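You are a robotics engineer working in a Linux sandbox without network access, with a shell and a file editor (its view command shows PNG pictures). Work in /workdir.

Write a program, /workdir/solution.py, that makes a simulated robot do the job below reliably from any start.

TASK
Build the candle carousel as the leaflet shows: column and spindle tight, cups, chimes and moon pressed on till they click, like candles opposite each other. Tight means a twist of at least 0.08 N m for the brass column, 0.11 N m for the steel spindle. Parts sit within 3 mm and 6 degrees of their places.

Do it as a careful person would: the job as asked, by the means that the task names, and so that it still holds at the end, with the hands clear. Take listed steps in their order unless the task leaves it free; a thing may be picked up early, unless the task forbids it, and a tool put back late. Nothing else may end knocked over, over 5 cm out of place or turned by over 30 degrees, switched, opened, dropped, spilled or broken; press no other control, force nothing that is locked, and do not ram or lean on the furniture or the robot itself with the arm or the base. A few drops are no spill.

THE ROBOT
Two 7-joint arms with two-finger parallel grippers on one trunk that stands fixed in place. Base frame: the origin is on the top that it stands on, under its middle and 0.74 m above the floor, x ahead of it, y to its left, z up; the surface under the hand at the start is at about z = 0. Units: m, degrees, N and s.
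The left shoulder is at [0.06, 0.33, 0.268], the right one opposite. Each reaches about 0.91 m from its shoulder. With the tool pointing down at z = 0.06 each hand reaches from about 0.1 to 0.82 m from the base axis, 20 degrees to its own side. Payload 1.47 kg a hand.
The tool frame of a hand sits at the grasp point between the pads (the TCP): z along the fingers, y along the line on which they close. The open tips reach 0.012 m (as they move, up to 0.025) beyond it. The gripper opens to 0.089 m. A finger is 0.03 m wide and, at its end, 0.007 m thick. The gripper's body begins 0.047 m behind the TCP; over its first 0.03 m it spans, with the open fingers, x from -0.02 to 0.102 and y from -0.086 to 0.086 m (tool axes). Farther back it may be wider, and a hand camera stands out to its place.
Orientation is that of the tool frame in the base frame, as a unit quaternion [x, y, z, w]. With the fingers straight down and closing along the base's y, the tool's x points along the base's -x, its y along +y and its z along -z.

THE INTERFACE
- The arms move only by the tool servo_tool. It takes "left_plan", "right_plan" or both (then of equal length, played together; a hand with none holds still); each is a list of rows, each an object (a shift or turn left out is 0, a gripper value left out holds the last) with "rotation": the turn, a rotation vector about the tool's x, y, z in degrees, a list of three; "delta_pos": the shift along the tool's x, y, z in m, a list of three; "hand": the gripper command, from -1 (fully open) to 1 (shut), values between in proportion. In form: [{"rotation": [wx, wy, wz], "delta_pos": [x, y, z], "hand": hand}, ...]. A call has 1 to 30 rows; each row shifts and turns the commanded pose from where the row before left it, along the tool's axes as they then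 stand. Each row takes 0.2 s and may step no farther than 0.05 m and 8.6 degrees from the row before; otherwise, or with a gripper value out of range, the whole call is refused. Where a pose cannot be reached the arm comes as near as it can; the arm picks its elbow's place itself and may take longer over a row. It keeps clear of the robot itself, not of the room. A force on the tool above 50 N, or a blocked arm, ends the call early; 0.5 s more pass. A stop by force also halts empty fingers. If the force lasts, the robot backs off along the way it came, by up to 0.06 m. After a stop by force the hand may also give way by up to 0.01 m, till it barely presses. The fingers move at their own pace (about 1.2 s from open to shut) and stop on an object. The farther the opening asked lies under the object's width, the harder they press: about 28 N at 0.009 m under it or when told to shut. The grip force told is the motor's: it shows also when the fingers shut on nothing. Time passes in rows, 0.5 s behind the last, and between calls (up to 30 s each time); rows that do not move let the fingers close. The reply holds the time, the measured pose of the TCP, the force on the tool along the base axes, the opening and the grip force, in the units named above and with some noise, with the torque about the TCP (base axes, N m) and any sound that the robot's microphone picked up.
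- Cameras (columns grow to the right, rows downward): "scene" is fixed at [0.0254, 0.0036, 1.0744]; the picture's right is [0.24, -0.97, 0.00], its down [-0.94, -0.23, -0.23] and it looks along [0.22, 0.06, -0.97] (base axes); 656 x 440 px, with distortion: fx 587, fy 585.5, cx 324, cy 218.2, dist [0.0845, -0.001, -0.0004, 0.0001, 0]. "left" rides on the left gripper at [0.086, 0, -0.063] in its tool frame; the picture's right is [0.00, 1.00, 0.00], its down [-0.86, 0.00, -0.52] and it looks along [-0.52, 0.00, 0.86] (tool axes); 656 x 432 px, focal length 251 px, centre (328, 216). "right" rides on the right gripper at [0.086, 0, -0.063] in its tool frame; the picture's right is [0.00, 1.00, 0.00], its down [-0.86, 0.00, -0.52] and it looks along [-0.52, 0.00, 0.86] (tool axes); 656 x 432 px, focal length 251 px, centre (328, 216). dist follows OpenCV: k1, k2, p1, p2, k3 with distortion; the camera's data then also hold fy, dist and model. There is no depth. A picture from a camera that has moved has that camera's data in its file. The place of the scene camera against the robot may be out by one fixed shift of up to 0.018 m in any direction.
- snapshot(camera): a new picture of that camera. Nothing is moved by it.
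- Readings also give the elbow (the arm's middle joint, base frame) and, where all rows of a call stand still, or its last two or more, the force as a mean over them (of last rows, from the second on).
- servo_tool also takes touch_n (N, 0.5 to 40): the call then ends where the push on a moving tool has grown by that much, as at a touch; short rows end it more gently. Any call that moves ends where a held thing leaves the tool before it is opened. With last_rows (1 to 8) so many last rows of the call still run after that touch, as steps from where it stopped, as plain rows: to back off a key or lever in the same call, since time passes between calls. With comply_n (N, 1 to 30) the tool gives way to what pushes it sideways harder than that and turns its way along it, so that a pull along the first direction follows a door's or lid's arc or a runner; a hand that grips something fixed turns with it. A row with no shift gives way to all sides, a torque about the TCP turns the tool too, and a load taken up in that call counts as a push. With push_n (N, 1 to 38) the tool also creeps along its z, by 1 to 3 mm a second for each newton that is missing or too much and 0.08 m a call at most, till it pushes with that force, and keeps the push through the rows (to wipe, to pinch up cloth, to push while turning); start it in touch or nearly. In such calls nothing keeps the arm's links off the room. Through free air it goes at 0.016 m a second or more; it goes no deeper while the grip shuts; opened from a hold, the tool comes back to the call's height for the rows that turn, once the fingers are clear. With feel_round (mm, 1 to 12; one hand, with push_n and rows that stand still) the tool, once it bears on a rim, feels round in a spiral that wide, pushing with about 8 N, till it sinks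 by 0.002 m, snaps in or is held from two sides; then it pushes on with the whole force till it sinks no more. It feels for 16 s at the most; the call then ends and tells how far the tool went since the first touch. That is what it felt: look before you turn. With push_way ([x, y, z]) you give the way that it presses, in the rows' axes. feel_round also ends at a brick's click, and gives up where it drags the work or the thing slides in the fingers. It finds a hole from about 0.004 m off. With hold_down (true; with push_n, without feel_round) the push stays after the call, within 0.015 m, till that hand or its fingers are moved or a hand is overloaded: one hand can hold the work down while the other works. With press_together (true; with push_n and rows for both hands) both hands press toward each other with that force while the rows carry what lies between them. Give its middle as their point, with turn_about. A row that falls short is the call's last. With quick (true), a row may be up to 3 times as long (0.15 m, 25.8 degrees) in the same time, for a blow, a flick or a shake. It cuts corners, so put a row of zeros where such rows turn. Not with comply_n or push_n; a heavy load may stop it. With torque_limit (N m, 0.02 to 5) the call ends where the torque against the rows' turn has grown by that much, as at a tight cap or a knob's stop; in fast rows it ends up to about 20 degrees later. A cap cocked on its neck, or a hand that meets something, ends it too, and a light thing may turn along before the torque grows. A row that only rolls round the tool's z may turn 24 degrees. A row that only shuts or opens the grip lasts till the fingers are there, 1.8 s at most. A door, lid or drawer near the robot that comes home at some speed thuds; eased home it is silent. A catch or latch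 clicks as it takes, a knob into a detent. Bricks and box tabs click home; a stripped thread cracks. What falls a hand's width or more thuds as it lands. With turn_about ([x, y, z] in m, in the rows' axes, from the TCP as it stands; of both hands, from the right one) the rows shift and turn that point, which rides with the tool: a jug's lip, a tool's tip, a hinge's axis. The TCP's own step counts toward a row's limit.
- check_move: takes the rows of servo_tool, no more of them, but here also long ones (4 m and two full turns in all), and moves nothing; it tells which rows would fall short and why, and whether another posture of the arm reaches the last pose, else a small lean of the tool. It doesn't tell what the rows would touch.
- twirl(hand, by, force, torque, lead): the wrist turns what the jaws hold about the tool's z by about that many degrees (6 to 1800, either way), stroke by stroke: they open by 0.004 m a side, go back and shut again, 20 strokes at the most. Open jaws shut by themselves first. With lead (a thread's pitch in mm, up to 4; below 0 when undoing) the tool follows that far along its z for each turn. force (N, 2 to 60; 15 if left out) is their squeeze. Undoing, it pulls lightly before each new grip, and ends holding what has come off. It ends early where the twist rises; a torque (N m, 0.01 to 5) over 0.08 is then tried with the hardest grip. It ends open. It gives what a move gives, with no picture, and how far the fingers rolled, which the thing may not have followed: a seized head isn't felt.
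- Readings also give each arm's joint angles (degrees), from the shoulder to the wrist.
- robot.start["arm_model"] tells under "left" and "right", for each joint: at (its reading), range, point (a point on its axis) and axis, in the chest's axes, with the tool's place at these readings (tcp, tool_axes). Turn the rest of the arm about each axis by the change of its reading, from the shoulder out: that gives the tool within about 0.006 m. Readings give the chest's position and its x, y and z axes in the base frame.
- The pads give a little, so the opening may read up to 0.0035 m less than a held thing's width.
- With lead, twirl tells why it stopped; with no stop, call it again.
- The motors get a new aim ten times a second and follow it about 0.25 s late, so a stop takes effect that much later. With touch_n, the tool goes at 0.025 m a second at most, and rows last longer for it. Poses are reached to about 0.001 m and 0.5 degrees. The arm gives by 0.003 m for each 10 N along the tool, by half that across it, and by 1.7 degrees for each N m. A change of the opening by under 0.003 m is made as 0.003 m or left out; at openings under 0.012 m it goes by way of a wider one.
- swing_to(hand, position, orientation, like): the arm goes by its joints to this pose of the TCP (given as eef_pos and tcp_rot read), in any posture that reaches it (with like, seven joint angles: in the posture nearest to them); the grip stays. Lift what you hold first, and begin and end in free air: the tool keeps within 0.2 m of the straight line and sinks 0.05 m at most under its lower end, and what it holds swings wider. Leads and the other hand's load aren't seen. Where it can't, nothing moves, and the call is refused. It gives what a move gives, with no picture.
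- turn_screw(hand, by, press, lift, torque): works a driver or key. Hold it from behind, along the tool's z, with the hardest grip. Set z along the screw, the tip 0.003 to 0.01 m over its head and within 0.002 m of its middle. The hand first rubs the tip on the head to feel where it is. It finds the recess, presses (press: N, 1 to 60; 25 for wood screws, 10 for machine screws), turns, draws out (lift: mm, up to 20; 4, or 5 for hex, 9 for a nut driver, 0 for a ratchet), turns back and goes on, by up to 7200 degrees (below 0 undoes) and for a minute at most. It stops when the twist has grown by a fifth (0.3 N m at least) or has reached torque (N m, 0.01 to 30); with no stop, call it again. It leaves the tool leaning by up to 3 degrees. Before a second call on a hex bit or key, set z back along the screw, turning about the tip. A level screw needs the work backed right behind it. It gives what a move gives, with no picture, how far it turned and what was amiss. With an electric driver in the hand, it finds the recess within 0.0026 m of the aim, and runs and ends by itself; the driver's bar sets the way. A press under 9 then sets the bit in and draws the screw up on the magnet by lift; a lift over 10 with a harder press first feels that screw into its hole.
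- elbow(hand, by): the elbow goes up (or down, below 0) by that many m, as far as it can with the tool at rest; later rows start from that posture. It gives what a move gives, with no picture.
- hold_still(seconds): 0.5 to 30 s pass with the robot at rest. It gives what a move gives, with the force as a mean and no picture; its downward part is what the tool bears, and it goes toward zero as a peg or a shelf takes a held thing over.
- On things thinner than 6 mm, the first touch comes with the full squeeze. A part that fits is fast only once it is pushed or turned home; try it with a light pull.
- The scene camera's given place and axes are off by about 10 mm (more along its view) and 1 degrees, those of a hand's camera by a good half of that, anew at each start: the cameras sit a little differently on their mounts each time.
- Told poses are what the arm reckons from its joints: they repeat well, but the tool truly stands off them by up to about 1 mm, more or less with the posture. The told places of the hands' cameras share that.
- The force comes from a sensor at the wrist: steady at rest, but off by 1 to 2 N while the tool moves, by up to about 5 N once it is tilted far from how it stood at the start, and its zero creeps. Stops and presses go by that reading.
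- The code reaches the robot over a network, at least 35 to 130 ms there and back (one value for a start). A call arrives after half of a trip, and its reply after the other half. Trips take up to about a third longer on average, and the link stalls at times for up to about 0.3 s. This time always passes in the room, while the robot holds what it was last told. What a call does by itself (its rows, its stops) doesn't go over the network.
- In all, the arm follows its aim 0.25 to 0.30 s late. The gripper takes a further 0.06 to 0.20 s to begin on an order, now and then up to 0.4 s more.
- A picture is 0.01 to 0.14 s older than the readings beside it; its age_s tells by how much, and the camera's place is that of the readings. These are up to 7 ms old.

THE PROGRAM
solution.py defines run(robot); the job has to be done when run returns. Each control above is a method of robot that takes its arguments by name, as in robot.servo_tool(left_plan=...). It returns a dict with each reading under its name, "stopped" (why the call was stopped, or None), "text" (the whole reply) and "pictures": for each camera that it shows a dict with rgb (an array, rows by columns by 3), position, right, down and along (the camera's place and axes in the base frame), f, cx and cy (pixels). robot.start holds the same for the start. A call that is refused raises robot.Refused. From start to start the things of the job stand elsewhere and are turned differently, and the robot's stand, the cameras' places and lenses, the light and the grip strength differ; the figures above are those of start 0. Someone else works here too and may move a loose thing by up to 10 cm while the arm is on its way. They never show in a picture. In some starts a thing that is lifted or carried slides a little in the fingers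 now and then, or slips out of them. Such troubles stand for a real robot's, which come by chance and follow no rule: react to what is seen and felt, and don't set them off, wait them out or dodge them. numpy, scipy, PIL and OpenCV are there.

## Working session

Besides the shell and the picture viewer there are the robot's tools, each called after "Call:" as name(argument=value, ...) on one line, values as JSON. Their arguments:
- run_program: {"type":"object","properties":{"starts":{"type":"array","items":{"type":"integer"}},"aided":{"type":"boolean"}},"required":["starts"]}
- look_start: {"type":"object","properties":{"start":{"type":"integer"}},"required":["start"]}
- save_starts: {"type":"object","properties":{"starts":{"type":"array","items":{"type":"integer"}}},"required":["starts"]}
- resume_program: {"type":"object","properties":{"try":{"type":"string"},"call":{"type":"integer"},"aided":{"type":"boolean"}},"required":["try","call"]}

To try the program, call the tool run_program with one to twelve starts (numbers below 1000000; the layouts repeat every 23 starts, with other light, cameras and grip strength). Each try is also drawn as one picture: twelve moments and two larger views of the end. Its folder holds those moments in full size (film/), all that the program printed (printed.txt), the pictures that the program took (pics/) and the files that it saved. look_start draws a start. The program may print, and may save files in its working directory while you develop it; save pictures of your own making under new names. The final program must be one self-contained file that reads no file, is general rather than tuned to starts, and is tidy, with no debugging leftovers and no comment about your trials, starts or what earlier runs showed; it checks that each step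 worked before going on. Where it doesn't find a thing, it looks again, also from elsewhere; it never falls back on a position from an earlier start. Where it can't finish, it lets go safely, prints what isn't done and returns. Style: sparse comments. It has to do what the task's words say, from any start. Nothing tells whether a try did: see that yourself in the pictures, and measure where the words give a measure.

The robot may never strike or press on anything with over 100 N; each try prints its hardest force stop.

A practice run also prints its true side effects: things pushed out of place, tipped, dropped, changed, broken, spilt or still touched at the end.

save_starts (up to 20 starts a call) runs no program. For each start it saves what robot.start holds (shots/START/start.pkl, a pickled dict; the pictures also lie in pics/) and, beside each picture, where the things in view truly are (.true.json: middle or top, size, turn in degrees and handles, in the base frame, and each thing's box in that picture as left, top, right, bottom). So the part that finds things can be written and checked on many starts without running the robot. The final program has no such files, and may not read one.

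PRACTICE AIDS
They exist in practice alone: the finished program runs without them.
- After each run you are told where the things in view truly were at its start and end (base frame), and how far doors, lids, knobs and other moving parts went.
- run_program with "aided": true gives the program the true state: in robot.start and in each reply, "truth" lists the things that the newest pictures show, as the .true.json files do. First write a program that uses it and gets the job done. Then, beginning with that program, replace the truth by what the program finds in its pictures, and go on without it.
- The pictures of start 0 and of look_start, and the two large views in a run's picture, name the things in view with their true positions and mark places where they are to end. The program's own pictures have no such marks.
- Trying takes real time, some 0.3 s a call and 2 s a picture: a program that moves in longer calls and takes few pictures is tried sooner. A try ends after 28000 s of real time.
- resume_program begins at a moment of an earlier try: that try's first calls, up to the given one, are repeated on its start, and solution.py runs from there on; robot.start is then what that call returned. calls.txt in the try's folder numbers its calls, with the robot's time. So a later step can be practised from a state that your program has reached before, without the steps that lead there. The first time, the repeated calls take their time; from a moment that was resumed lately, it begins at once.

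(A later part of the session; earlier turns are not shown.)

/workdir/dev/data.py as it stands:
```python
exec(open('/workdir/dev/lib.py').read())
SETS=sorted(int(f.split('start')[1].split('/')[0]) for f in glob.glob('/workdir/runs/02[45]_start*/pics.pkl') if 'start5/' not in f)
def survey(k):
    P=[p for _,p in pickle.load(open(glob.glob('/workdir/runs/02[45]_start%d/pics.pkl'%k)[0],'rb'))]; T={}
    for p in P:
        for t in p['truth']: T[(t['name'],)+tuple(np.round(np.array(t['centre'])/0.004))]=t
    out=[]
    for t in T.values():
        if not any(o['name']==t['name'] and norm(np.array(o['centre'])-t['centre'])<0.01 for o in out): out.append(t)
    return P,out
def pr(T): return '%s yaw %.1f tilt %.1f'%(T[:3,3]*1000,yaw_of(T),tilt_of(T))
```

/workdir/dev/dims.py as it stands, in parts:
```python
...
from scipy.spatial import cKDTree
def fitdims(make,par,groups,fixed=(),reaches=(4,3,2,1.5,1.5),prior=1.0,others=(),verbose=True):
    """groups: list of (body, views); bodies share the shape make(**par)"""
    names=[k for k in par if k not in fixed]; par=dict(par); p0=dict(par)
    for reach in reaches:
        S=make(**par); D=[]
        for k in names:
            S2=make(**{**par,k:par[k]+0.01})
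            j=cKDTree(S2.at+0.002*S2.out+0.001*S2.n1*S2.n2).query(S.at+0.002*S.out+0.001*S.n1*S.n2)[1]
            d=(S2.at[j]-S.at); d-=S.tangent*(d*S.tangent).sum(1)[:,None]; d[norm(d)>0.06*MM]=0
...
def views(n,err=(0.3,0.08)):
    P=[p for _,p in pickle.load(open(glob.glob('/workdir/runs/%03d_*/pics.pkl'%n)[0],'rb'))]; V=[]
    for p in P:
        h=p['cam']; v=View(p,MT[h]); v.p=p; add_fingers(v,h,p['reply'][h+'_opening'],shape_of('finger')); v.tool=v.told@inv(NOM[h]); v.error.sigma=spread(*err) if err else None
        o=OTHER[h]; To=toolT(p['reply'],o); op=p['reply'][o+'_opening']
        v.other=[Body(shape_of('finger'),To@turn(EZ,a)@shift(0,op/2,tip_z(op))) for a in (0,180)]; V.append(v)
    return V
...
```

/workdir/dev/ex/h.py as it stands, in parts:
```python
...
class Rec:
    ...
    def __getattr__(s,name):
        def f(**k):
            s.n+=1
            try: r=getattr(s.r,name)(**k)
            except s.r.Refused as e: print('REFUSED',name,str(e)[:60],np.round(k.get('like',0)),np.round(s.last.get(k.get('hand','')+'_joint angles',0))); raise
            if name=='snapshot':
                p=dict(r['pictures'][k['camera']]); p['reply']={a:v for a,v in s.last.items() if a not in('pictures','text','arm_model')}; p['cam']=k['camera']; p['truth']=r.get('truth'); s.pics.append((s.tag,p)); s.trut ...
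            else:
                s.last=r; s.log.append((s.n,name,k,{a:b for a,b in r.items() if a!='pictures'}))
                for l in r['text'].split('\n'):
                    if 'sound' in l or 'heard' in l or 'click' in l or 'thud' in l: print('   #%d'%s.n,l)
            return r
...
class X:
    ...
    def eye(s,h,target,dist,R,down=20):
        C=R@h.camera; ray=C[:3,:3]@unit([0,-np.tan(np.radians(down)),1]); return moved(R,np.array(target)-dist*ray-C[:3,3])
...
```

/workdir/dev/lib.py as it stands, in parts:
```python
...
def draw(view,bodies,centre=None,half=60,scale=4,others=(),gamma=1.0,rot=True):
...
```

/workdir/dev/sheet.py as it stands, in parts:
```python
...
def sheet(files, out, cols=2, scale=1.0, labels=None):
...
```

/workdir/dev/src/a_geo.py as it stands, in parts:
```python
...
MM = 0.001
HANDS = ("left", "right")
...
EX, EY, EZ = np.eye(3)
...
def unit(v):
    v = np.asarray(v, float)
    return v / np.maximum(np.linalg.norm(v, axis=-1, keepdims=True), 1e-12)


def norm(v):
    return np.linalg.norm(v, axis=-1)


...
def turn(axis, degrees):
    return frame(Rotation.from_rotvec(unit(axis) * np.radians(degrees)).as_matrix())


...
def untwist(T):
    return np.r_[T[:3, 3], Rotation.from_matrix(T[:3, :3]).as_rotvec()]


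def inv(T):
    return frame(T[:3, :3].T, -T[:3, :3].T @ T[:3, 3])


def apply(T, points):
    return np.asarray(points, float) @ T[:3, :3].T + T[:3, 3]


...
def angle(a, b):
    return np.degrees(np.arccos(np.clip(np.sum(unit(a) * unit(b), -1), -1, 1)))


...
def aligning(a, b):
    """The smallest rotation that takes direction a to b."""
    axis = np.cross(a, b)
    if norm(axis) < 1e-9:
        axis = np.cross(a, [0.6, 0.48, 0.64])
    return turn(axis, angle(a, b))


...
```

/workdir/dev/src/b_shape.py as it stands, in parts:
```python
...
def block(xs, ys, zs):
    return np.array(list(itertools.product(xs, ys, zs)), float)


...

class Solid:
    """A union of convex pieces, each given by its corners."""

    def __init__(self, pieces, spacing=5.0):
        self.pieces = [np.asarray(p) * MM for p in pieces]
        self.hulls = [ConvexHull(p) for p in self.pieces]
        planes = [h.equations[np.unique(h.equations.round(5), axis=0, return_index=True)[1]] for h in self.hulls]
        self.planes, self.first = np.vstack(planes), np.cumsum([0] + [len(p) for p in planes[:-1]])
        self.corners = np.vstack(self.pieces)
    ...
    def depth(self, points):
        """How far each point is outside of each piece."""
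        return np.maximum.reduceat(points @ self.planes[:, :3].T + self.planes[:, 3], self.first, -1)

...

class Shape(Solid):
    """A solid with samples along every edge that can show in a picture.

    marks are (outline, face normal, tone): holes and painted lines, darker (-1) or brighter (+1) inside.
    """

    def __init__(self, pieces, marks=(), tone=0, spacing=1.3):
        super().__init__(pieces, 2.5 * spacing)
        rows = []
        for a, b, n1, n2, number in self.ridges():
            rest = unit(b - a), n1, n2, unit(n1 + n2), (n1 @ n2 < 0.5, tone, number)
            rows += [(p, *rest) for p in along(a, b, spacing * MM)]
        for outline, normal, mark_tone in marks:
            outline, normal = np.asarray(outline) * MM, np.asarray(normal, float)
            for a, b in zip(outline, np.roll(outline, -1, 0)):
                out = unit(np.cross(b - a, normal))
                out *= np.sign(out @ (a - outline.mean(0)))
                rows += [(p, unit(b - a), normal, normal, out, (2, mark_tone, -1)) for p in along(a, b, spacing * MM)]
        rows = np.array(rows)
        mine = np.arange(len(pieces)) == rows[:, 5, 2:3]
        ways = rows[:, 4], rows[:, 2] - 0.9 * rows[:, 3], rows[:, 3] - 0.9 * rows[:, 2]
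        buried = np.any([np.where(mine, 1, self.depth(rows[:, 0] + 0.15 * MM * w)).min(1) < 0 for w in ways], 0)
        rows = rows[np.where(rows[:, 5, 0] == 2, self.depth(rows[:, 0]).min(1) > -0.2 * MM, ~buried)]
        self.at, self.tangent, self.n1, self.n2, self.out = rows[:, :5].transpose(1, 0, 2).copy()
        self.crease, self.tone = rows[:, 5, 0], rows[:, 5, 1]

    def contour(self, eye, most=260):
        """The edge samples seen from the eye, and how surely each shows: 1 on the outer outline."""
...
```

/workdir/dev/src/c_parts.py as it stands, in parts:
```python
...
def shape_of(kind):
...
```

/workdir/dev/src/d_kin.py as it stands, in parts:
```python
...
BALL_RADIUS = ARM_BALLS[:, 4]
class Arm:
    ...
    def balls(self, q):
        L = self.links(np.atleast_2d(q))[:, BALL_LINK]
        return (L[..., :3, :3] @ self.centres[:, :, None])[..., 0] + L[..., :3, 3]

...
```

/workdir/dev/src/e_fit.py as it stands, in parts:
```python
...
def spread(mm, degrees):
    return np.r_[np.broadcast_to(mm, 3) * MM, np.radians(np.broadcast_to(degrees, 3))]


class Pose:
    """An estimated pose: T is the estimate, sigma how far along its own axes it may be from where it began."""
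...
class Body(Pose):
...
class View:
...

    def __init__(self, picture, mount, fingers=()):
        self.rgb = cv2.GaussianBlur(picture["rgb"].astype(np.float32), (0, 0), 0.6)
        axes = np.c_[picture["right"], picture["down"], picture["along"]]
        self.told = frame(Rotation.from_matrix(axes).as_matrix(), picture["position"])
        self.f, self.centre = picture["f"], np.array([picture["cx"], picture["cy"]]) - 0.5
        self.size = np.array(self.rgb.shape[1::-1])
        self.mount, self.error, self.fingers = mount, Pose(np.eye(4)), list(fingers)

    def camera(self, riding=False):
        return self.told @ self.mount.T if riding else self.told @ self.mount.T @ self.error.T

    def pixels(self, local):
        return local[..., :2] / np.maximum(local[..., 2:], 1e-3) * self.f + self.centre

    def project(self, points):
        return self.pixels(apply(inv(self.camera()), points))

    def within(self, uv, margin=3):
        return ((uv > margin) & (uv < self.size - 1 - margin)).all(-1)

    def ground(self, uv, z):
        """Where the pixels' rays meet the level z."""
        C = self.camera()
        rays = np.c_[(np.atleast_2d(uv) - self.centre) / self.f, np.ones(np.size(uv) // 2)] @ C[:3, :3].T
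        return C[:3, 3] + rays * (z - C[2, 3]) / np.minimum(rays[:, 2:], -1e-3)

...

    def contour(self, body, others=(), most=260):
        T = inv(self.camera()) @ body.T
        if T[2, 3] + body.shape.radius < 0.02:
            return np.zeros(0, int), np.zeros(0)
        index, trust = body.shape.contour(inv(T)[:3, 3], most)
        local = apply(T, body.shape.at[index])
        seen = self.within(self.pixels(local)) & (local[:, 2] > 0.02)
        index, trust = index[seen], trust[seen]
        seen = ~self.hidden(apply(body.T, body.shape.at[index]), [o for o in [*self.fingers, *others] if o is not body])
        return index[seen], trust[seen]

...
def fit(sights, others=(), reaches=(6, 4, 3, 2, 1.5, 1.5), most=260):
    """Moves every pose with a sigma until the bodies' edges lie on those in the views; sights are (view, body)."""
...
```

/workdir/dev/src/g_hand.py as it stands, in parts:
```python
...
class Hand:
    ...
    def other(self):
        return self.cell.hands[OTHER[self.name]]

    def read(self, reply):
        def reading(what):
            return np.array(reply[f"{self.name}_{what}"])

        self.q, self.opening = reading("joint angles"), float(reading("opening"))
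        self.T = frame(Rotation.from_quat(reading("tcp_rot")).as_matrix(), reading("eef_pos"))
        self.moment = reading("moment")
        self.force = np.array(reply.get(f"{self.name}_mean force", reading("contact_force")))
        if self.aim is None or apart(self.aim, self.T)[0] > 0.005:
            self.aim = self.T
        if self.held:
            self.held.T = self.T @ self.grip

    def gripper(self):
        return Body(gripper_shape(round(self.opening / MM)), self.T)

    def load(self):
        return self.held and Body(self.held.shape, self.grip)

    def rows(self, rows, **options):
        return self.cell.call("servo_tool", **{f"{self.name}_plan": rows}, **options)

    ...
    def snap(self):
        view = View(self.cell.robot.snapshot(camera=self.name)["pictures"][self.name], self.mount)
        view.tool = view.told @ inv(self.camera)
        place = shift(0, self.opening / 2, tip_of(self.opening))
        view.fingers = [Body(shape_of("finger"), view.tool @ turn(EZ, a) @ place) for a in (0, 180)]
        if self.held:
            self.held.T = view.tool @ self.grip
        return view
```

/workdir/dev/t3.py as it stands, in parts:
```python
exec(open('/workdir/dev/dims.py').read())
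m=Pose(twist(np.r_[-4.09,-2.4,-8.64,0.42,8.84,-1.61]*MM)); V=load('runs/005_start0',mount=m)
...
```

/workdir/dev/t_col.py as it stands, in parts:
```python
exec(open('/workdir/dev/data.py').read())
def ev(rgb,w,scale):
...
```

View /workdir/dev/v/a.png

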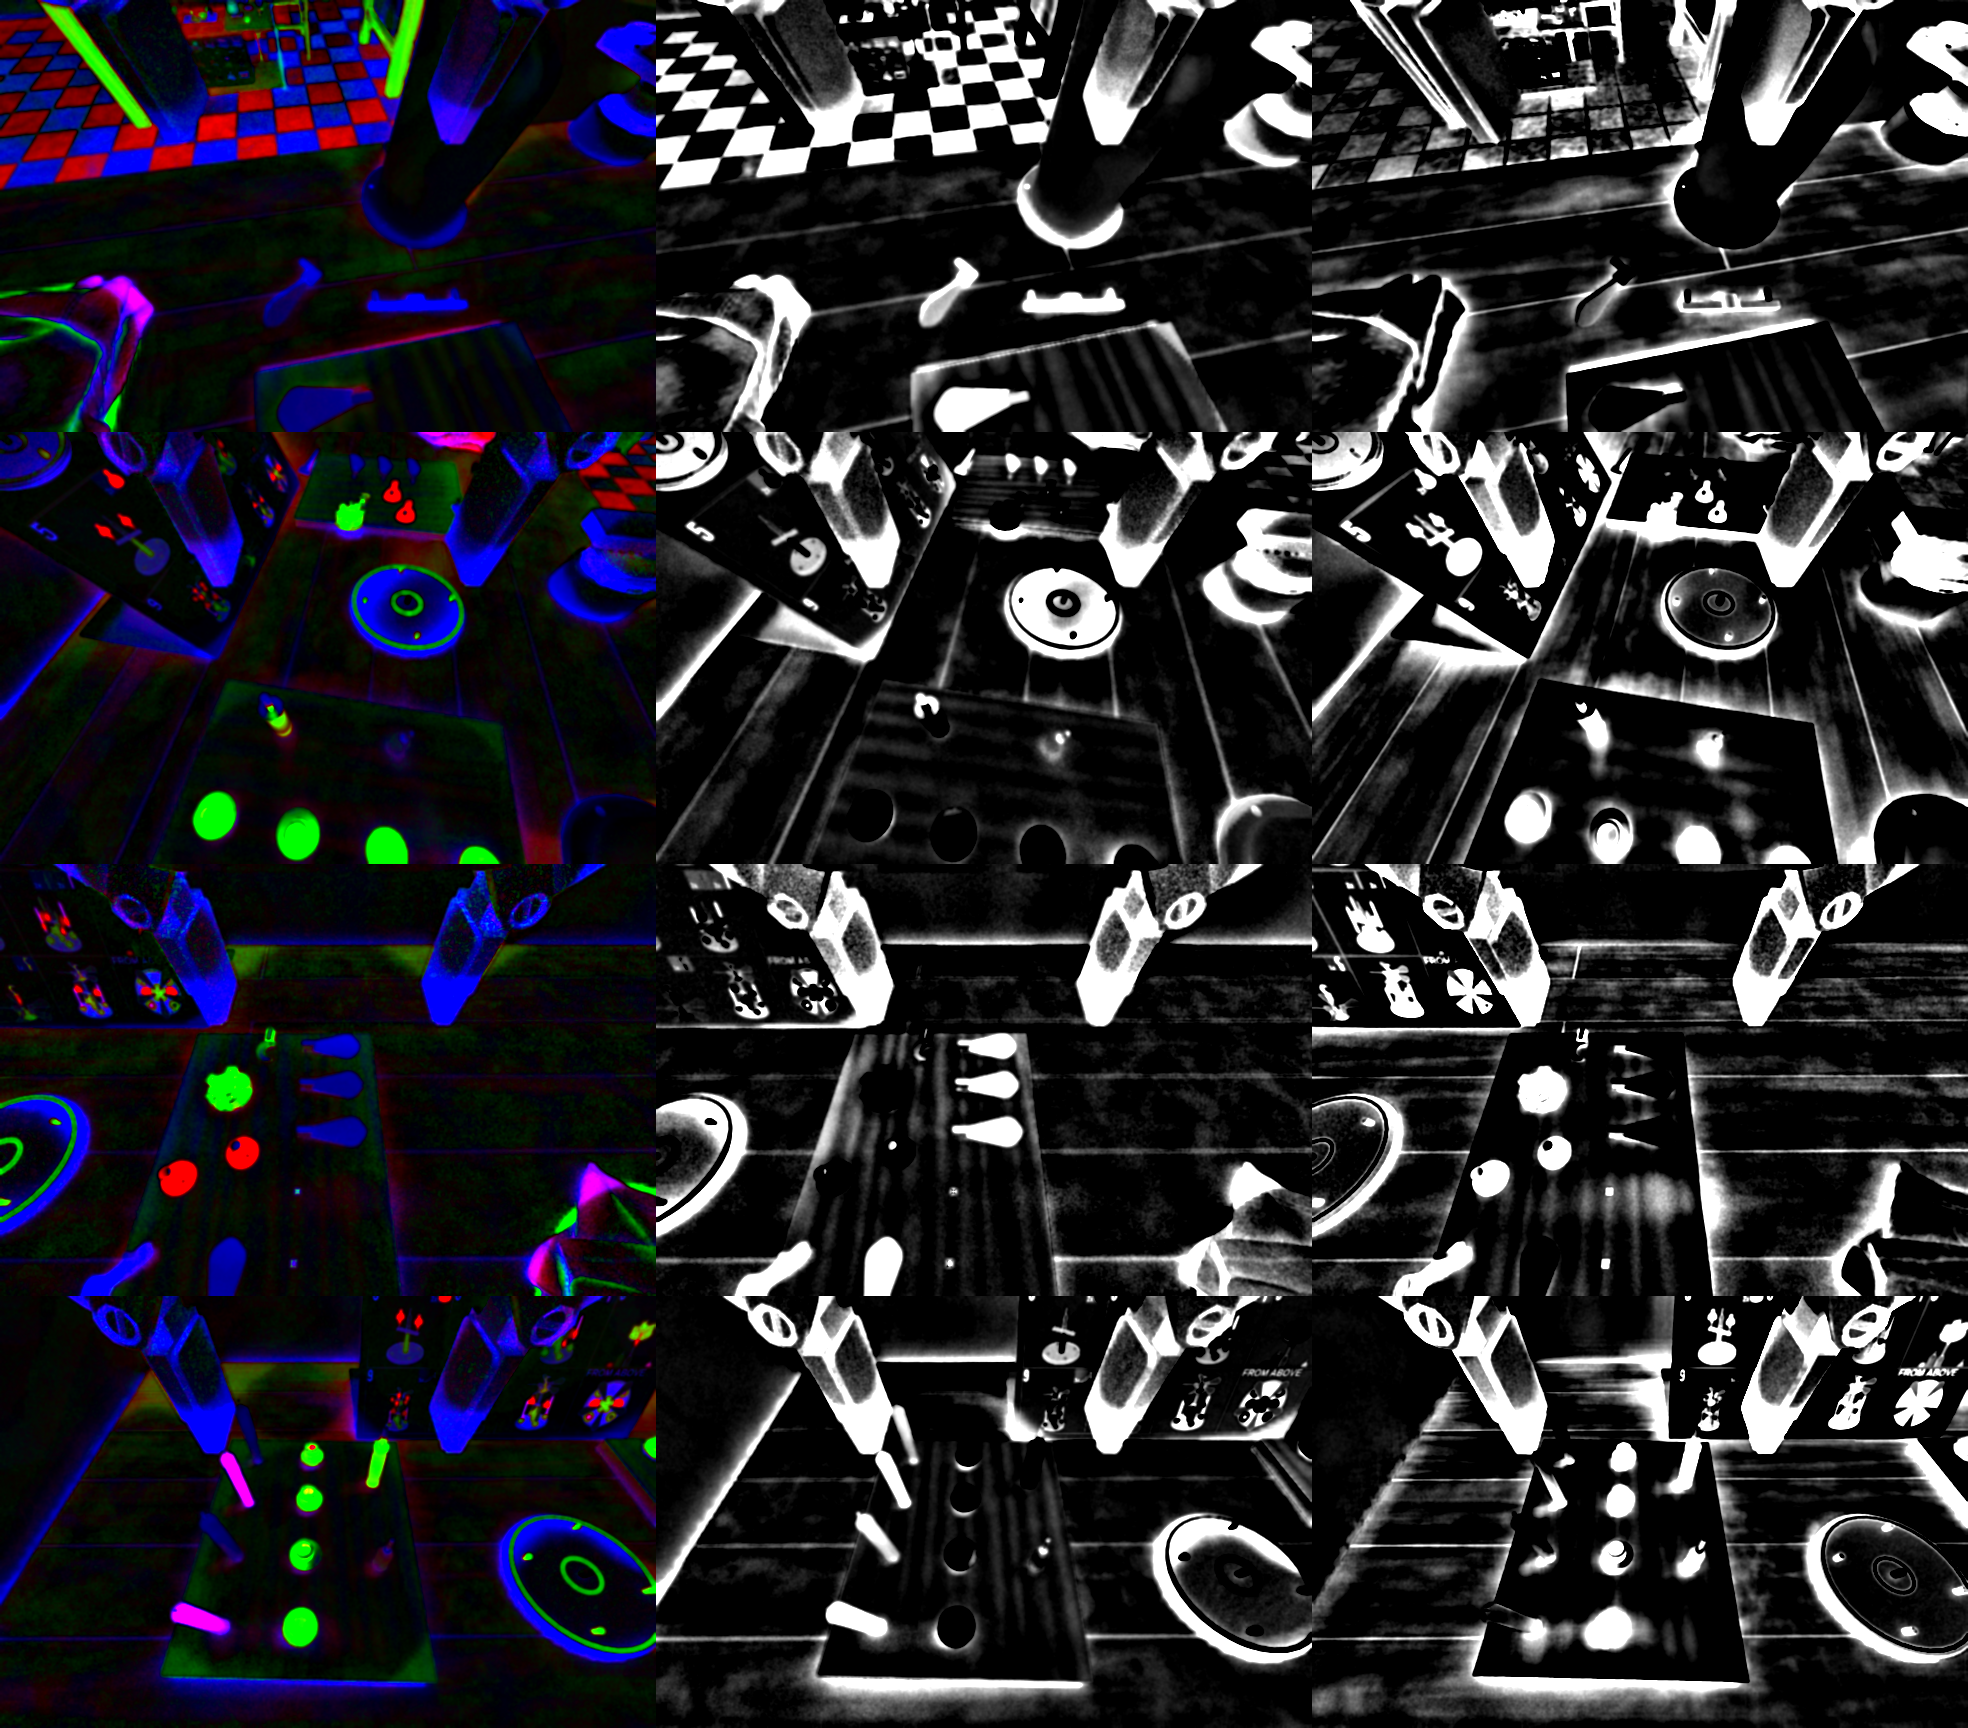

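```bash
cd /workdir && python3 - <<'E'
import re
p='dev/src/b_shape.py'; s=open(p).read()
s=s.replace('''class Shape(Solid):''','''class Balls:
    def __init__(self, centres, radii):
        self.centres, self.radii, self.middle = centres, radii, centres.mean(0)
        self.radius = (norm(centres - self.middle) + radii).max()

    def crossing(self, eye, points):
        ahead = unit(points - eye) @ (self.centres - eye).T
        inside = self.radii ** 2 - norm(self.centres - eye) ** 2 + ahead ** 2
        enter = ahead - np.sqrt(np.maximum(inside, 0))
        return np.where((inside > 0) & (enter > 0), enter, np.inf).min(1) / norm(points - eye)


class Shape(Solid):''')
s+='''
    @functools.cached_property
    def silhouettes(self):
        """For each of SIGHTS: points on the outer outline, their outward normals and the outline's length."""
        points, normals, lengths = [], [], []
        for sight in SIGHTS:
            index, trust = self.contour(self.middle + sight * max(0.25, 2 * self.radius), 160)
            index = index[trust == 1] if (trust == 1).any() else index
            across = np.cross(self.tangent[index], sight)
            run = np.cumsum(norm(across))
            picks = np.searchsorted(run, (np.arange(28) + 0.5) / 28 * run[-1])
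            index, across = index[picks], unit(across[picks])
            points.append(self.at[index])
            normals.append(across * np.sign((across * self.out[index]).sum(1, keepdims=True)))
            flat = self.corners @ aligning(EZ, sight)[:3, :2]
            lengths.append(ConvexHull(flat).area)
        return np.float32(points), np.float32(normals), np.array(lengths) / np.max(lengths)

    @functools.cached_property
    def rests(self):
        """The shape's own directions that can point down when it lies still, and a share for each."""
        centre = np.average([p.mean(0) for p in self.pieces], 0, [h.volume for h in self.hulls])
        downs = np.unique(ConvexHull(self.corners).equations[:, :3].round(2), axis=0)
        heights = (unit(downs[:, None] + 0.04 * np.vstack([(0, 0, 0), SIGHTS[::8]])) @ (self.corners - centre).T).max(2)
        steady = heights[:, 0] < heights[:, 1:].min(1) + 0.1 * MM
        downs, level = np.vstack([-EZ, unit(downs[steady])]), np.r_[0, heights[steady, 0]]
        share = 1 / (np.abs(level - level[:, None]) < MM).sum(1)
        return downs, share / share.sum()
'''
s=s.replace('''class Solid:''','''def sphere(n):
    z, a = 1 - (2 * np.arange(n) + 1) / n, 2.39996 * np.arange(n)
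    return np.c_[np.sqrt(1 - z * z) * np.cos(a), np.sqrt(1 - z * z) * np.sin(a), z]


SIGHTS = sphere(160)


class Solid:''')
open(p,'w').write(s)

p='dev/src/e_fit.py'; s=open(p).read()
s=s.replace("def __init__(self, picture, mount, fingers=()):","def __init__(self, picture, mount):")
s=s.replace("self.mount, self.error, self.fingers = mount, Pose(np.eye(4)), list(fingers)","self.mount, self.error = mount, Pose(np.eye(4), spread(0.3, 0.08))\n        self.fingers, self.screens = [], []")
s=s.replace("        seen = ~self.hidden(apply(body.T, body.shape.at[index]), [o for o in [*self.fingers, *others] if o is not body])",
"        others = [o for o in (*self.fingers, *self.screens, *others) if o is not body]\n        seen = ~self.hidden(apply(body.T, body.shape.at[index]), others)")
open(p,'w').write(s)

p='dev/src/g_hand.py'; s=open(p).read()
s=s.replace('''        if self.held:
            self.held.T = view.tool @ self.grip
        return view''','''        view.gripper = Body(self.gripper().shape, view.tool)
        view.screens = [self.other.gripper()]
        view.screens += [Body(Balls(h.arm.balls(h.q)[0], BALL_RADIUS), np.eye(4)) for h in (self, self.other)]
        if self.held:
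            self.held.T = view.tool @ self.grip
        return view''')
open(p,'w').write(s)
E
cat > dev/src/h_find.py <<'E'


# ---------------------------------------------------------------- finding things

# Weights on log red, green and blue by which each material stands out from wood.
TINTS = {"brass": (-2.8, 5.6, -2.8), "copper": (3.3, -4.3, 1), "purple": (2, -4, 2), "black": (-2, -1, 2),
         "pale": (-5.5, -2.2, 5.5), "dull": (0, 0, -3.5), "pine": (-4, 6, 0), "paper": (-2.5, 0.5, 2.5)}


class Search:
    """Looks for things of one material in several views."""

    def __init__(self, views, material, screens=()):
        self.views, self.rng = views, np.random.default_rng(0)
        self.tints = []
        for view in views:
            tint = np.log(cv2.GaussianBlur(view.rgb, (0, 0), 0.7) + 8) @ np.float32(TINTS[material])
            self.tints.append(np.where(view.covered(screens), np.float32(np.nan), tint))

    def sample(self, i, local):
        uv = self.views[i].pixels(local).astype(np.float32)
        return cv2.remap(self.tints[i], uv[..., 0], uv[..., 1], cv2.INTER_LINEAR, borderValue=np.nan)

    def score(self, shape, poses, width):
        """How well the shape's outline parts the material from its surroundings in each of the poses."""
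        points, normals, lengths = shape.silhouettes
        pairs = np.concatenate([points - width * normals, points + width * normals], 1).astype(np.float32)
        total = np.zeros(len(poses))
        for i, view in enumerate(self.views):
            T = (inv(view.camera()) @ poses).astype(np.float32)
            middle = T[:, :3, :3] @ shape.middle + T[:, :3, 3]
            if not (view.within(view.pixels(middle), -view.f * shape.radius / 0.3) & (middle[:, 2] > 0.03)).any():
                continue
            sight = ((-middle[:, None] @ T[:, :3, :3])[:, 0] @ SIGHTS.T).argmax(1)
            tint = self.sample(i, pairs[sight] @ T[:, :3, :3].transpose(0, 2, 1) + T[:, None, :3, 3])
            contrast = np.nan_to_num(np.clip(np.subtract(*np.split(tint, 2, 1)), -0.3, 1) - 0.25)
            total += contrast.mean(1) * lengths[sight] * np.minimum(1, 0.3 / norm(middle))
        return total

    def climb(self, shape, poses, sigma, width, lines=10, rounds=8):
        """The best of the poses, each improved by random steps of sigma that shrink."""
        order, kept = np.argsort(-self.score(shape, poses, width))[:20 * lines], []
        marks = shape.middle @ poses[order, :3, :3].transpose(0, 2, 1) + poses[order, :3, 3]
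        marks = np.c_[marks, shape.radius * poses[order, :3, 0] * shape.turned, shape.radius * poses[order, :3, 2]]
        for i in range(len(order)):
            if len(kept) < lines and (not kept or norm(marks[kept] - marks[i]).min() > 0.4 * min(shape.radius, 0.06)):
                kept.append(i)
        poses = poses[order[kept]]
        for scale in np.geomspace(1, 0.25, rounds):
            step = self.rng.normal(size=(len(poses), 40, 6)) * sigma * scale * self.rng.random((len(poses), 40, 1))
            step[:, 0] = 0
            tries = np.repeat(poses[:, None], 40, 1)
            arm = tries[..., :3, :3] @ shape.middle
            tries[..., :3, :3] = Rotation.from_rotvec(step[..., 3:].reshape(-1, 3)).as_matrix().reshape(-1, 40, 3, 3) \
                @ tries[..., :3, :3]
            tries[..., :3, 3] += step[..., :3] + arm - tries[..., :3, :3] @ shape.middle
            scores = self.score(shape, tries.reshape(-1, 4, 4), width * scale ** 0.7).reshape(-1, 40)
            poses, best = tries[np.arange(len(tries)), scores.argmax(1)], scores.max(1)
        return poses[np.argsort(-best)], np.sort(best)[::-1]

    def standing(self, shape, xs, ys, yaws=(0,)):
        """Likely poses of a large thing that stands on the table."""
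        grid = np.array(list(itertools.product(np.arange(*xs, 0.014), np.arange(*ys, 0.014), yaws)))
        poses = np.tile(np.eye(4), (len(grid), 1, 1))
        poses[:, :3, :3], poses[:, :2, 3] = Rotation.from_euler("z", grid[:, 2:], degrees=True).as_matrix(), grid[:, :2]
        return self.climb(shape, poses, spread((10, 10, 0), (0, 0, 3)), 0.012, lines=6)[0]

    def seeds(self, floor):
        """Places where the views agree that the material shows, the clearest first."""
        grid = np.stack(np.meshgrid(np.arange(-0.1, 0.66, 0.005), np.arange(-0.66, 0.56, 0.005), [0.0]), -1)[:, :, 0]
        grid[..., 2] = floor(grid)
        levels = np.vstack([grid + height * EZ for height in (0.005, 0.014, 0.032)]).astype(np.float32)
        total, count = np.zeros(levels.shape[:2]), np.zeros(levels.shape[:2])
        for i, (view, tint) in enumerate(zip(self.views, self.tints)):
            usual = np.nanmedian(tint[::8, ::8])
            small = np.clip(np.nan_to_num(tint[2::4, 2::4] - usual) * 30 + 128, 0, 255).astype(np.uint8)
            usual = usual + (cv2.resize(cv2.medianBlur(small, 25).astype(np.float32), tint.shape[::-1]) - 128) / 30
            uv = view.project(levels).astype(np.float32)
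            shown = cv2.remap(np.clip(tint - usual, 0, 1), uv[..., 0], uv[..., 1], cv2.INTER_LINEAR, borderValue=np.nan)
            weight = ~np.isnan(shown) * np.minimum(1, 0.35 / norm(levels - view.camera()[:3, 3])) ** 2
            total += np.nan_to_num(shown) * weight
            count += weight
        level = (total / (count + 0.4)).reshape(3, *grid.shape[:2]) ** 2
        clear = cv2.GaussianBlur(level.max(0), (0, 0), 1.3)
        peaks = (clear == cv2.dilate(clear, np.ones((7, 7), np.uint8))) & (clear > 0.04)
        return levels.reshape(3, *grid.shape)[level.argmax(0)[peaks], *np.nonzero(peaks)][np.argsort(-clear[peaks])]

    def lying(self, shape, seed, floor, sunk):
        """Likely poses of a part at the seed; it may stand in a hole that is sunk deep."""
        n = 2000 if shape.turned else 700
        downs, share = shape.rests
        which = self.rng.choice(len(downs), n, p=share)
        leaning = self.rng.random((n, 1)) < 0.3
        down = unit(downs[which] + 0.3 * self.rng.normal(size=(n, 3)) * leaning)
        axis = unit(np.cross(down, -EZ) + (1e-9, 0, 0)) * np.radians(angle(down, -EZ))[:, None]
        poses = np.tile(np.eye(4), (n, 1, 1))
        poses[:, :3, :3] = (Rotation.from_euler("z", self.rng.uniform(0, 2 * np.pi, (n, 1))) * Rotation.from_rotvec(axis)).as_matrix()
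        inner = shape.middle + 0.5 * (shape.skin[self.rng.integers(len(shape.skin), size=n)] - shape.middle)
        poses[:, :3, 3] = seed + 0.003 * self.rng.normal(size=(n, 3)) - (poses[:, :3, :3] @ inner[:, :, None])[..., 0]
        corners = shape.corners[::1 + len(shape.corners) // 50] @ poses[:, :3, :3].transpose(0, 2, 1) + poses[:, None, :3, 3]
        poses[:, 2, 3] += (floor(corners) - corners[..., 2]).max(1) - sunk * ((which == 0) & ~leaning[:, 0])
        return self.climb(shape, poses, spread((6, 6, 4), 20), 0.004, lines=8)
E
python3 - <<'E'
p='/workdir/dev/src/e_fit.py'; s=open(p).read()
s=s.replace('''    def contour(self, body''','''    def covered(self, others):
        """Pixels in which the robot or the others hide the table."""
        key = len(others)
        if key not in self.masks:
            uv = np.stack(np.meshgrid(*(np.arange(4, n, 8) for n in self.size)), -1)
            hidden = self.hidden(self.ground(uv.reshape(-1, 2), 0.02), [self.gripper, *self.screens, *others])
            self.masks[key] = cv2.dilate(hidden.reshape(uv.shape[:2]).astype(np.uint8), np.ones((3, 3), np.uint8))
        return cv2.resize(self.masks[key] * np.uint8(255), tuple(self.size)) > 200

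    def contour(self, body''').replace("self.fingers, self.screens = [], []","self.gripper, self.fingers, self.screens, self.masks = None, [], [], {}")
open(p,'w').write(s)
p='/workdir/dev/src/b_shape.py'; s=open(p).read()
s=s.replace("        self.crease, self.tone = rows[:, 5, 0], rows[:, 5, 1]\n","        self.crease, self.tone = rows[:, 5, 0], rows[:, 5, 1]\n        self.turned = self.depth(apply(turn(EZ, 33), self.corners)).min(1).max() > MM\n")
open(p,'w').write(s)
E
cat > dev/off.py <<'E'
exec(open('/workdir/dev/data.py').read())
class Fake:
    def __init__(s,k):
        s.start=pickle.load(open('/workdir/shots/%d/start.pkl'%k,'rb')); s.pic=None
    def snapshot(s,camera): return {'pictures':{camera:s.pic}}
class Mini:
    def __init__(s,k):
        s.robot=Fake(k); s.hands={h:Hand(s,h,s.robot.start['arm_model'][h]) for h in HANDS}
def replay(cell,P):
    V=[]
    for p in P:
        for h in cell.hands.values(): h.read(p['reply'])
        cell.robot.pic=p; V.append(cell.hands[p['cam']].snap()); V[-1].name=p['cam']
    return V
E
cat > dev/t_fix.py <<'E'
exec(open('/workdir/dev/off.py').read())
for kind in 'base bar hub vane moon column spindle chime cup candle'.split():
    t=time.time(); S=shape_of(kind); S.silhouettes; d,sh=S.rests; print(kind,S.turned,'%.2f'%(time.time()-t),len(d),sorted(set(np.round(angle(d,-EZ)).astype(int).tolist())))
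board=Shape([block((-150,150),(-120,120),(17.5,18))],tone=1,spacing=8)
for k in eval(sys.argv[1]):
    c=Mini(k); P,T=survey(k); V=replay(c,P); t=time.time()
    for h in HANDS:
        vs=[v for v in V if v.name==h][:2]; fit([(v,f) for v in vs for f in v.fingers],reaches=(30,20,12,8,5,3,2,1.5))
    print(k,'mount',[untwist(h.mount.T)*1000 for h in c.hands.values()],'%.1f'%(time.time()-t))
    B=Search(V,'black').standing(shape_of('base'),(0.15,0.5),(-0.28,0.22)); print(pr(B[0]),T[0]['centre'],'%.1f'%(time.time()-t))
    S=Search(V,'pine'); bs=[]
    for ys in ((0.05,0.45),(-0.5,-0.1)):
        B=S.standing(board,(0.22,0.45),ys); bs.append(Body(board,B[0])); print(pr(B[0]),'%.1f'%(time.time()-t))
    ims=[]
    for i in (3,4,11,12):
        if i<len(V):
            v=V[i]; ims.append(draw(v,bs,centre=(328,216),half=(328,216),scale=1)); ims[-1][v.covered(())[::-1,::-1]]//=2
sheet(ims,'/workdir/dev/v/a.png',cols=2)
E
python3 dev/t_fix.py "[0,7,19]"
```

```text
base True 0.18 105 [0, 90, 177, 178, 180]
bar True 0.07 8 [0, 90, 110, 147, 180]
hub True 0.10 78 [0, 92, 93, 94, 95, 96, 97, 98, 99, 100, 101, 146, 147, 148, 180]
vane True 0.05 19 [0, 18, 40, 51, 62, 68, 90, 117, 129, 134, 145, 147, 151, 155, 158, 175]
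moon True 0.08 54 [0, 78, 79, 81, 83, 84, 86, 87, 90, 92, 93, 95, 97, 98, 99, 100, 174]
column False 0.08 27 [0, 90, 180]
spindle False 0.07 27 [0, 90, 180]
chime False 0.09 59 [0, 113, 114, 180]
cup False 0.07 147 [0, 57, 90, 112, 180]
candle False 0.06 27 [0, 90, 180]
0 mount [array([ 6.79,  0.26,  4.4 , 14.63,  3.01,  2.59]), array([-3.85, -2.36, -8.42,  2.67,  7.81,  0.11])] 0.2
[262.73  68.29   0.  ] yaw -0.4 tilt 0.0 [0.259, 0.071, 0.013] 0.4
[306.4  340.16   0.  ] yaw -1.0 tilt 0.0 0.6
[ 308.02 -208.34   -0.  ] yaw 0.5 tilt 0.0 0.7
7 mount [array([ -0.28,  -2.23,   4.52,   4.35,  -3.3 , -12.72]), array([-0.17,  0.29, -6.37, 10.75,  2.97, -5.86])] 0.2
[282.53  81.49   0.  ] yaw -1.1 tilt 0.0 [0.287, 0.082, 0.013] 0.4
[306.44 339.46   0.  ] yaw -0.0 tilt 0.0 0.6
[ 304.39 -208.22    0.  ] yaw 0.2 tilt 0.0 0.6
19 mount [array([ 2.39, -0.19, -0.39, 10.03, -2.62,  2.32]), array([-1.24,  5.94,  7.91, 12.48, 16.59, -8.16])] 0.2
[299.11   1.83   0.  ] yaw -5.5 tilt 0.0 [0.303, -0.001, 0.013] 0.4
[358.45 295.1   -0.  ] yaw -1.5 tilt 0.0 0.5
[ 363.08 -258.48    0.  ] yaw -0.5 tilt 0.0 0.6
```

View /workdir/dev/v/a.png

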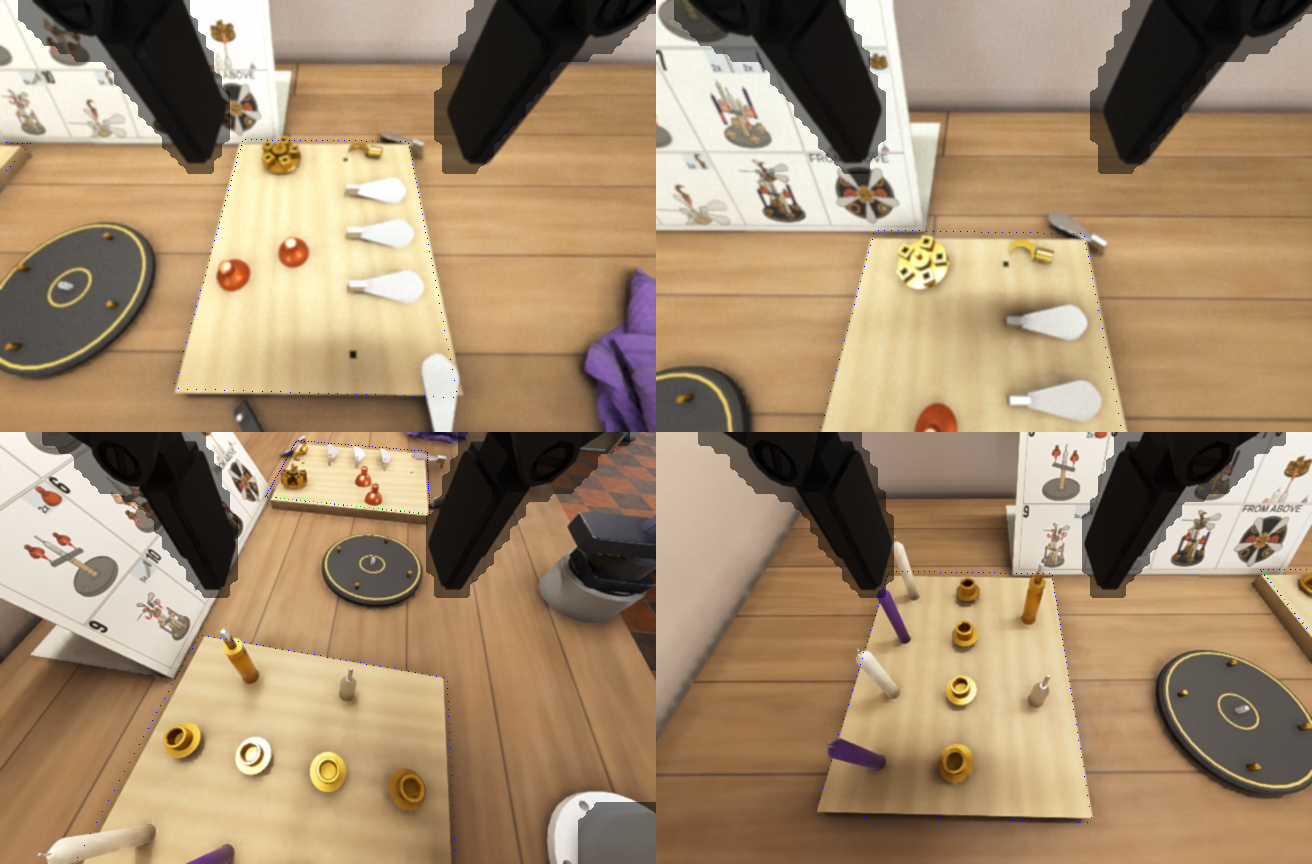

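```bash
cd /workdir && python3 - <<'E'
p='/workdir/dev/src/b_shape.py'; s=open(p).read()
s=s.replace('''        downs = np.unique(ConvexHull(self.corners).equations[:, :3].round(2), axis=0)
        heights = (unit(downs[:, None] + 0.04 * np.vstack([(0, 0, 0), SIGHTS[::8]])) @ (self.corners - centre).T).max(2)
        steady = heights[:, 0] < heights[:, 1:].min(1) + 0.1 * MM
        downs, level = np.vstack([-EZ, unit(downs[steady])]), np.r_[0, heights[steady, 0]]
        share = 1 / (np.abs(level - level[:, None]) < MM).sum(1)
''','''        faces = ConvexHull(self.corners - centre).equations
        faces = faces[np.unique(faces.round(3), axis=0, return_index=True)[1]]
        feet = -faces[:, 3:] * faces[:, :3]
        faces = faces[((feet @ faces[:, :3].T + faces[:, 3]).max(1) < 0.05 * MM) & (faces[:, 2] > -0.999)]
        downs, level = np.vstack([-EZ, faces[:, :3]]), np.r_[1, faces[:, 3]]
        share = np.r_[2, np.ones(len(faces))] / (np.abs(level - level[:, None]) < MM).sum(1)
''')
open(p,'w').write(s)
E
cat > dev/t_fix.py <<'E'
exec(open('/workdir/dev/off.py').read())
src=open('/workdir/dev/dims.py').read(); exec(src[src.index('def fitdims'):src.index('def pr(')])
for kind in 'bar hub vane moon column spindle chime cup candle'.split():
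    t=time.time(); S=shape_of(kind); d,sh=S.rests; print(kind,len(d),sorted(set(np.round(angle(d,-EZ)).astype(int).tolist())))
def mk_board(a=146,b=118,h=18): return Shape([block((-a,a),(-b,b),(h-0.5,h))],tone=1,spacing=5)
def mk_leaf(w=215,top=150): return Shape([np.vstack([block((0,1),(-w,w),(0.5,)),block((top,top+1),(-w,w),(260,))])],tone=1,spacing=7)
board=mk_board(); leaf=mk_leaf()
for k in eval(sys.argv[1]):
    c=Mini(k); P,T=survey(k); V=replay(c,P); t=time.time()
    for h in HANDS:
        vs=[v for v in V if v.name==h][:2]; fit([(v,f) for v in vs for f in v.fingers],reaches=(30,20,12,8,5,3,2,1.5))
    base=Body(shape_of('base'),Search(V,'black').standing(shape_of('base'),(0.15,0.5),(-0.28,0.22))[0],spread((10,10,0.7),(0.1,0.1,0.01)))
    S=Search(V,'pine'); bs=[Body(board,S.standing(board,(0.22,0.45),ys)[0],spread((10,10,0.01),(0.01,0.01,3))) for ys in ((0.05,0.45),(-0.5,-0.1))]
    L=Body(leaf,Search(V,'paper').standing(leaf,(0.42,0.62),(-0.25,0.2))[0],spread((10,10,0.01),(0.01,0.01,3)))
    fit([(v,b) for v in V for b in [base,*v.fingers]],reaches=(8,5,3,2,1.5))
    for h in c.hands.values(): h.mount.sigma=None
    print(k,pr(base.T),T[0]['centre'],'%.1f'%(time.time()-t))
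    for b in bs: print('   ',end=''); fitdims(mk_board,dict(a=146,b=118,h=18),[(b,V)],reaches=(8,6,4,3,2,1.5),prior=5)
    print('   ',pr(L.T),end=' '); fitdims(mk_leaf,dict(w=215,top=150),[(L,V)],reaches=(8,6,4,3,2,1.5),prior=10)
    ims=[]
    for i in (3,4,11,12):
        if i<len(V):
            v=V[i]; ims.append(draw(v,bs+[L,base],centre=(328,216),half=(328,216),scale=1))
sheet(ims,'/workdir/dev/v/a.png',cols=2)
E
python3 dev/t_fix.py "[0,7,13,16,22,19]"
```

```text
bar 10 [0, 90, 147, 180]
hub 58 [0, 92, 93, 94, 95, 101, 146, 148, 180]
vane 7 [0, 90, 129, 170, 176]
moon 28 [0, 78, 81, 90, 92, 93, 98, 99, 174]
column 26 [0, 90, 180]
spindle 26 [0, 90, 180]
chime 58 [0, 114, 180]
cup 114 [0, 56, 57, 112, 180]
candle 26 [0, 90, 180]
0 [259.24  70.6   -0.41] yaw -0.4 tilt 0.1 [0.259, 0.071, 0.013] 1.5
   a=145.23(0.13) b=120.08(0.13) h=16.69(0.25) | med 0.06
   a=145.44(0.10) b=120.08(0.07) h=16.21(0.20) | med 0.07
    [484.2  -22.26   0.  ] yaw -0.6 tilt 0.0 w=210.90(0.10) top=146.37(0.48) | med 0.09
7 [287.13  82.34  -0.96] yaw -1.1 tilt 0.0 [0.287, 0.082, 0.013] 1.4
   a=145.18(0.13) b=120.15(0.13) h=16.44(0.25) | med 0.07
   a=145.60(0.10) b=120.23(0.08) h=14.68(0.20) | med 0.07
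    [480.8  117.82   0.  ] yaw 0.0 tilt 0.0 w=211.29(0.10) top=148.98(0.44) | med 0.1
13 [ 348.74 -119.2    -0.66] yaw -1.6 tilt 0.0 [0.351, -0.123, 0.013] 0.9
   a=145.94(0.15) b=121.13(0.12) h=18.28(0.30) | med 0.21
   a=144.97(0.20) b=119.27(0.21) h=16.59(0.41) | med 0.24
    [ 526.64 -122.62    0.  ] yaw -2.4 tilt 0.0 w=213.45(0.16) top=152.51(0.87) | med 0.17
16 [350.12  87.98  -2.32] yaw 0.3 tilt 0.1 [0.353, 0.087, 0.013] 1.4
   a=143.85(0.15) b=118.48(0.14) h=14.35(0.28) | med 0.19
   a=145.66(0.12) b=120.34(0.09) h=15.64(0.23) | med 0.12
    [480.32  66.98   0.  ] yaw -1.4 tilt 0.0 w=208.52(0.14) top=147.24(0.69) | med 0.17
22 [328.63  42.96  -0.22] yaw -1.3 tilt 0.1 [0.329, 0.044, 0.013] 1.3
   a=144.59(0.12) b=119.54(0.12) h=18.04(0.24) | med 0.07
   a=144.82(0.10) b=119.74(0.08) h=17.31(0.21) | med 0.08
    [525.19 -34.42   0.  ] yaw -0.8 tilt 0.0 w=210.44(0.10) top=145.72(0.63) | med 0.14
19 [303.09  -0.63   0.49] yaw -5.5 tilt 0.1 [0.303, -0.001, 0.013] 1.4
   a=145.72(0.13) b=120.46(0.12) h=16.96(0.25) | med 0.11
   a=145.07(0.11) b=120.24(0.09) h=19.56(0.21) | med 0.13
    [522.43  13.69   0.  ] yaw 0.5 tilt 0.0 w=211.42(0.11) top=146.05(0.66) | med 0.13
```

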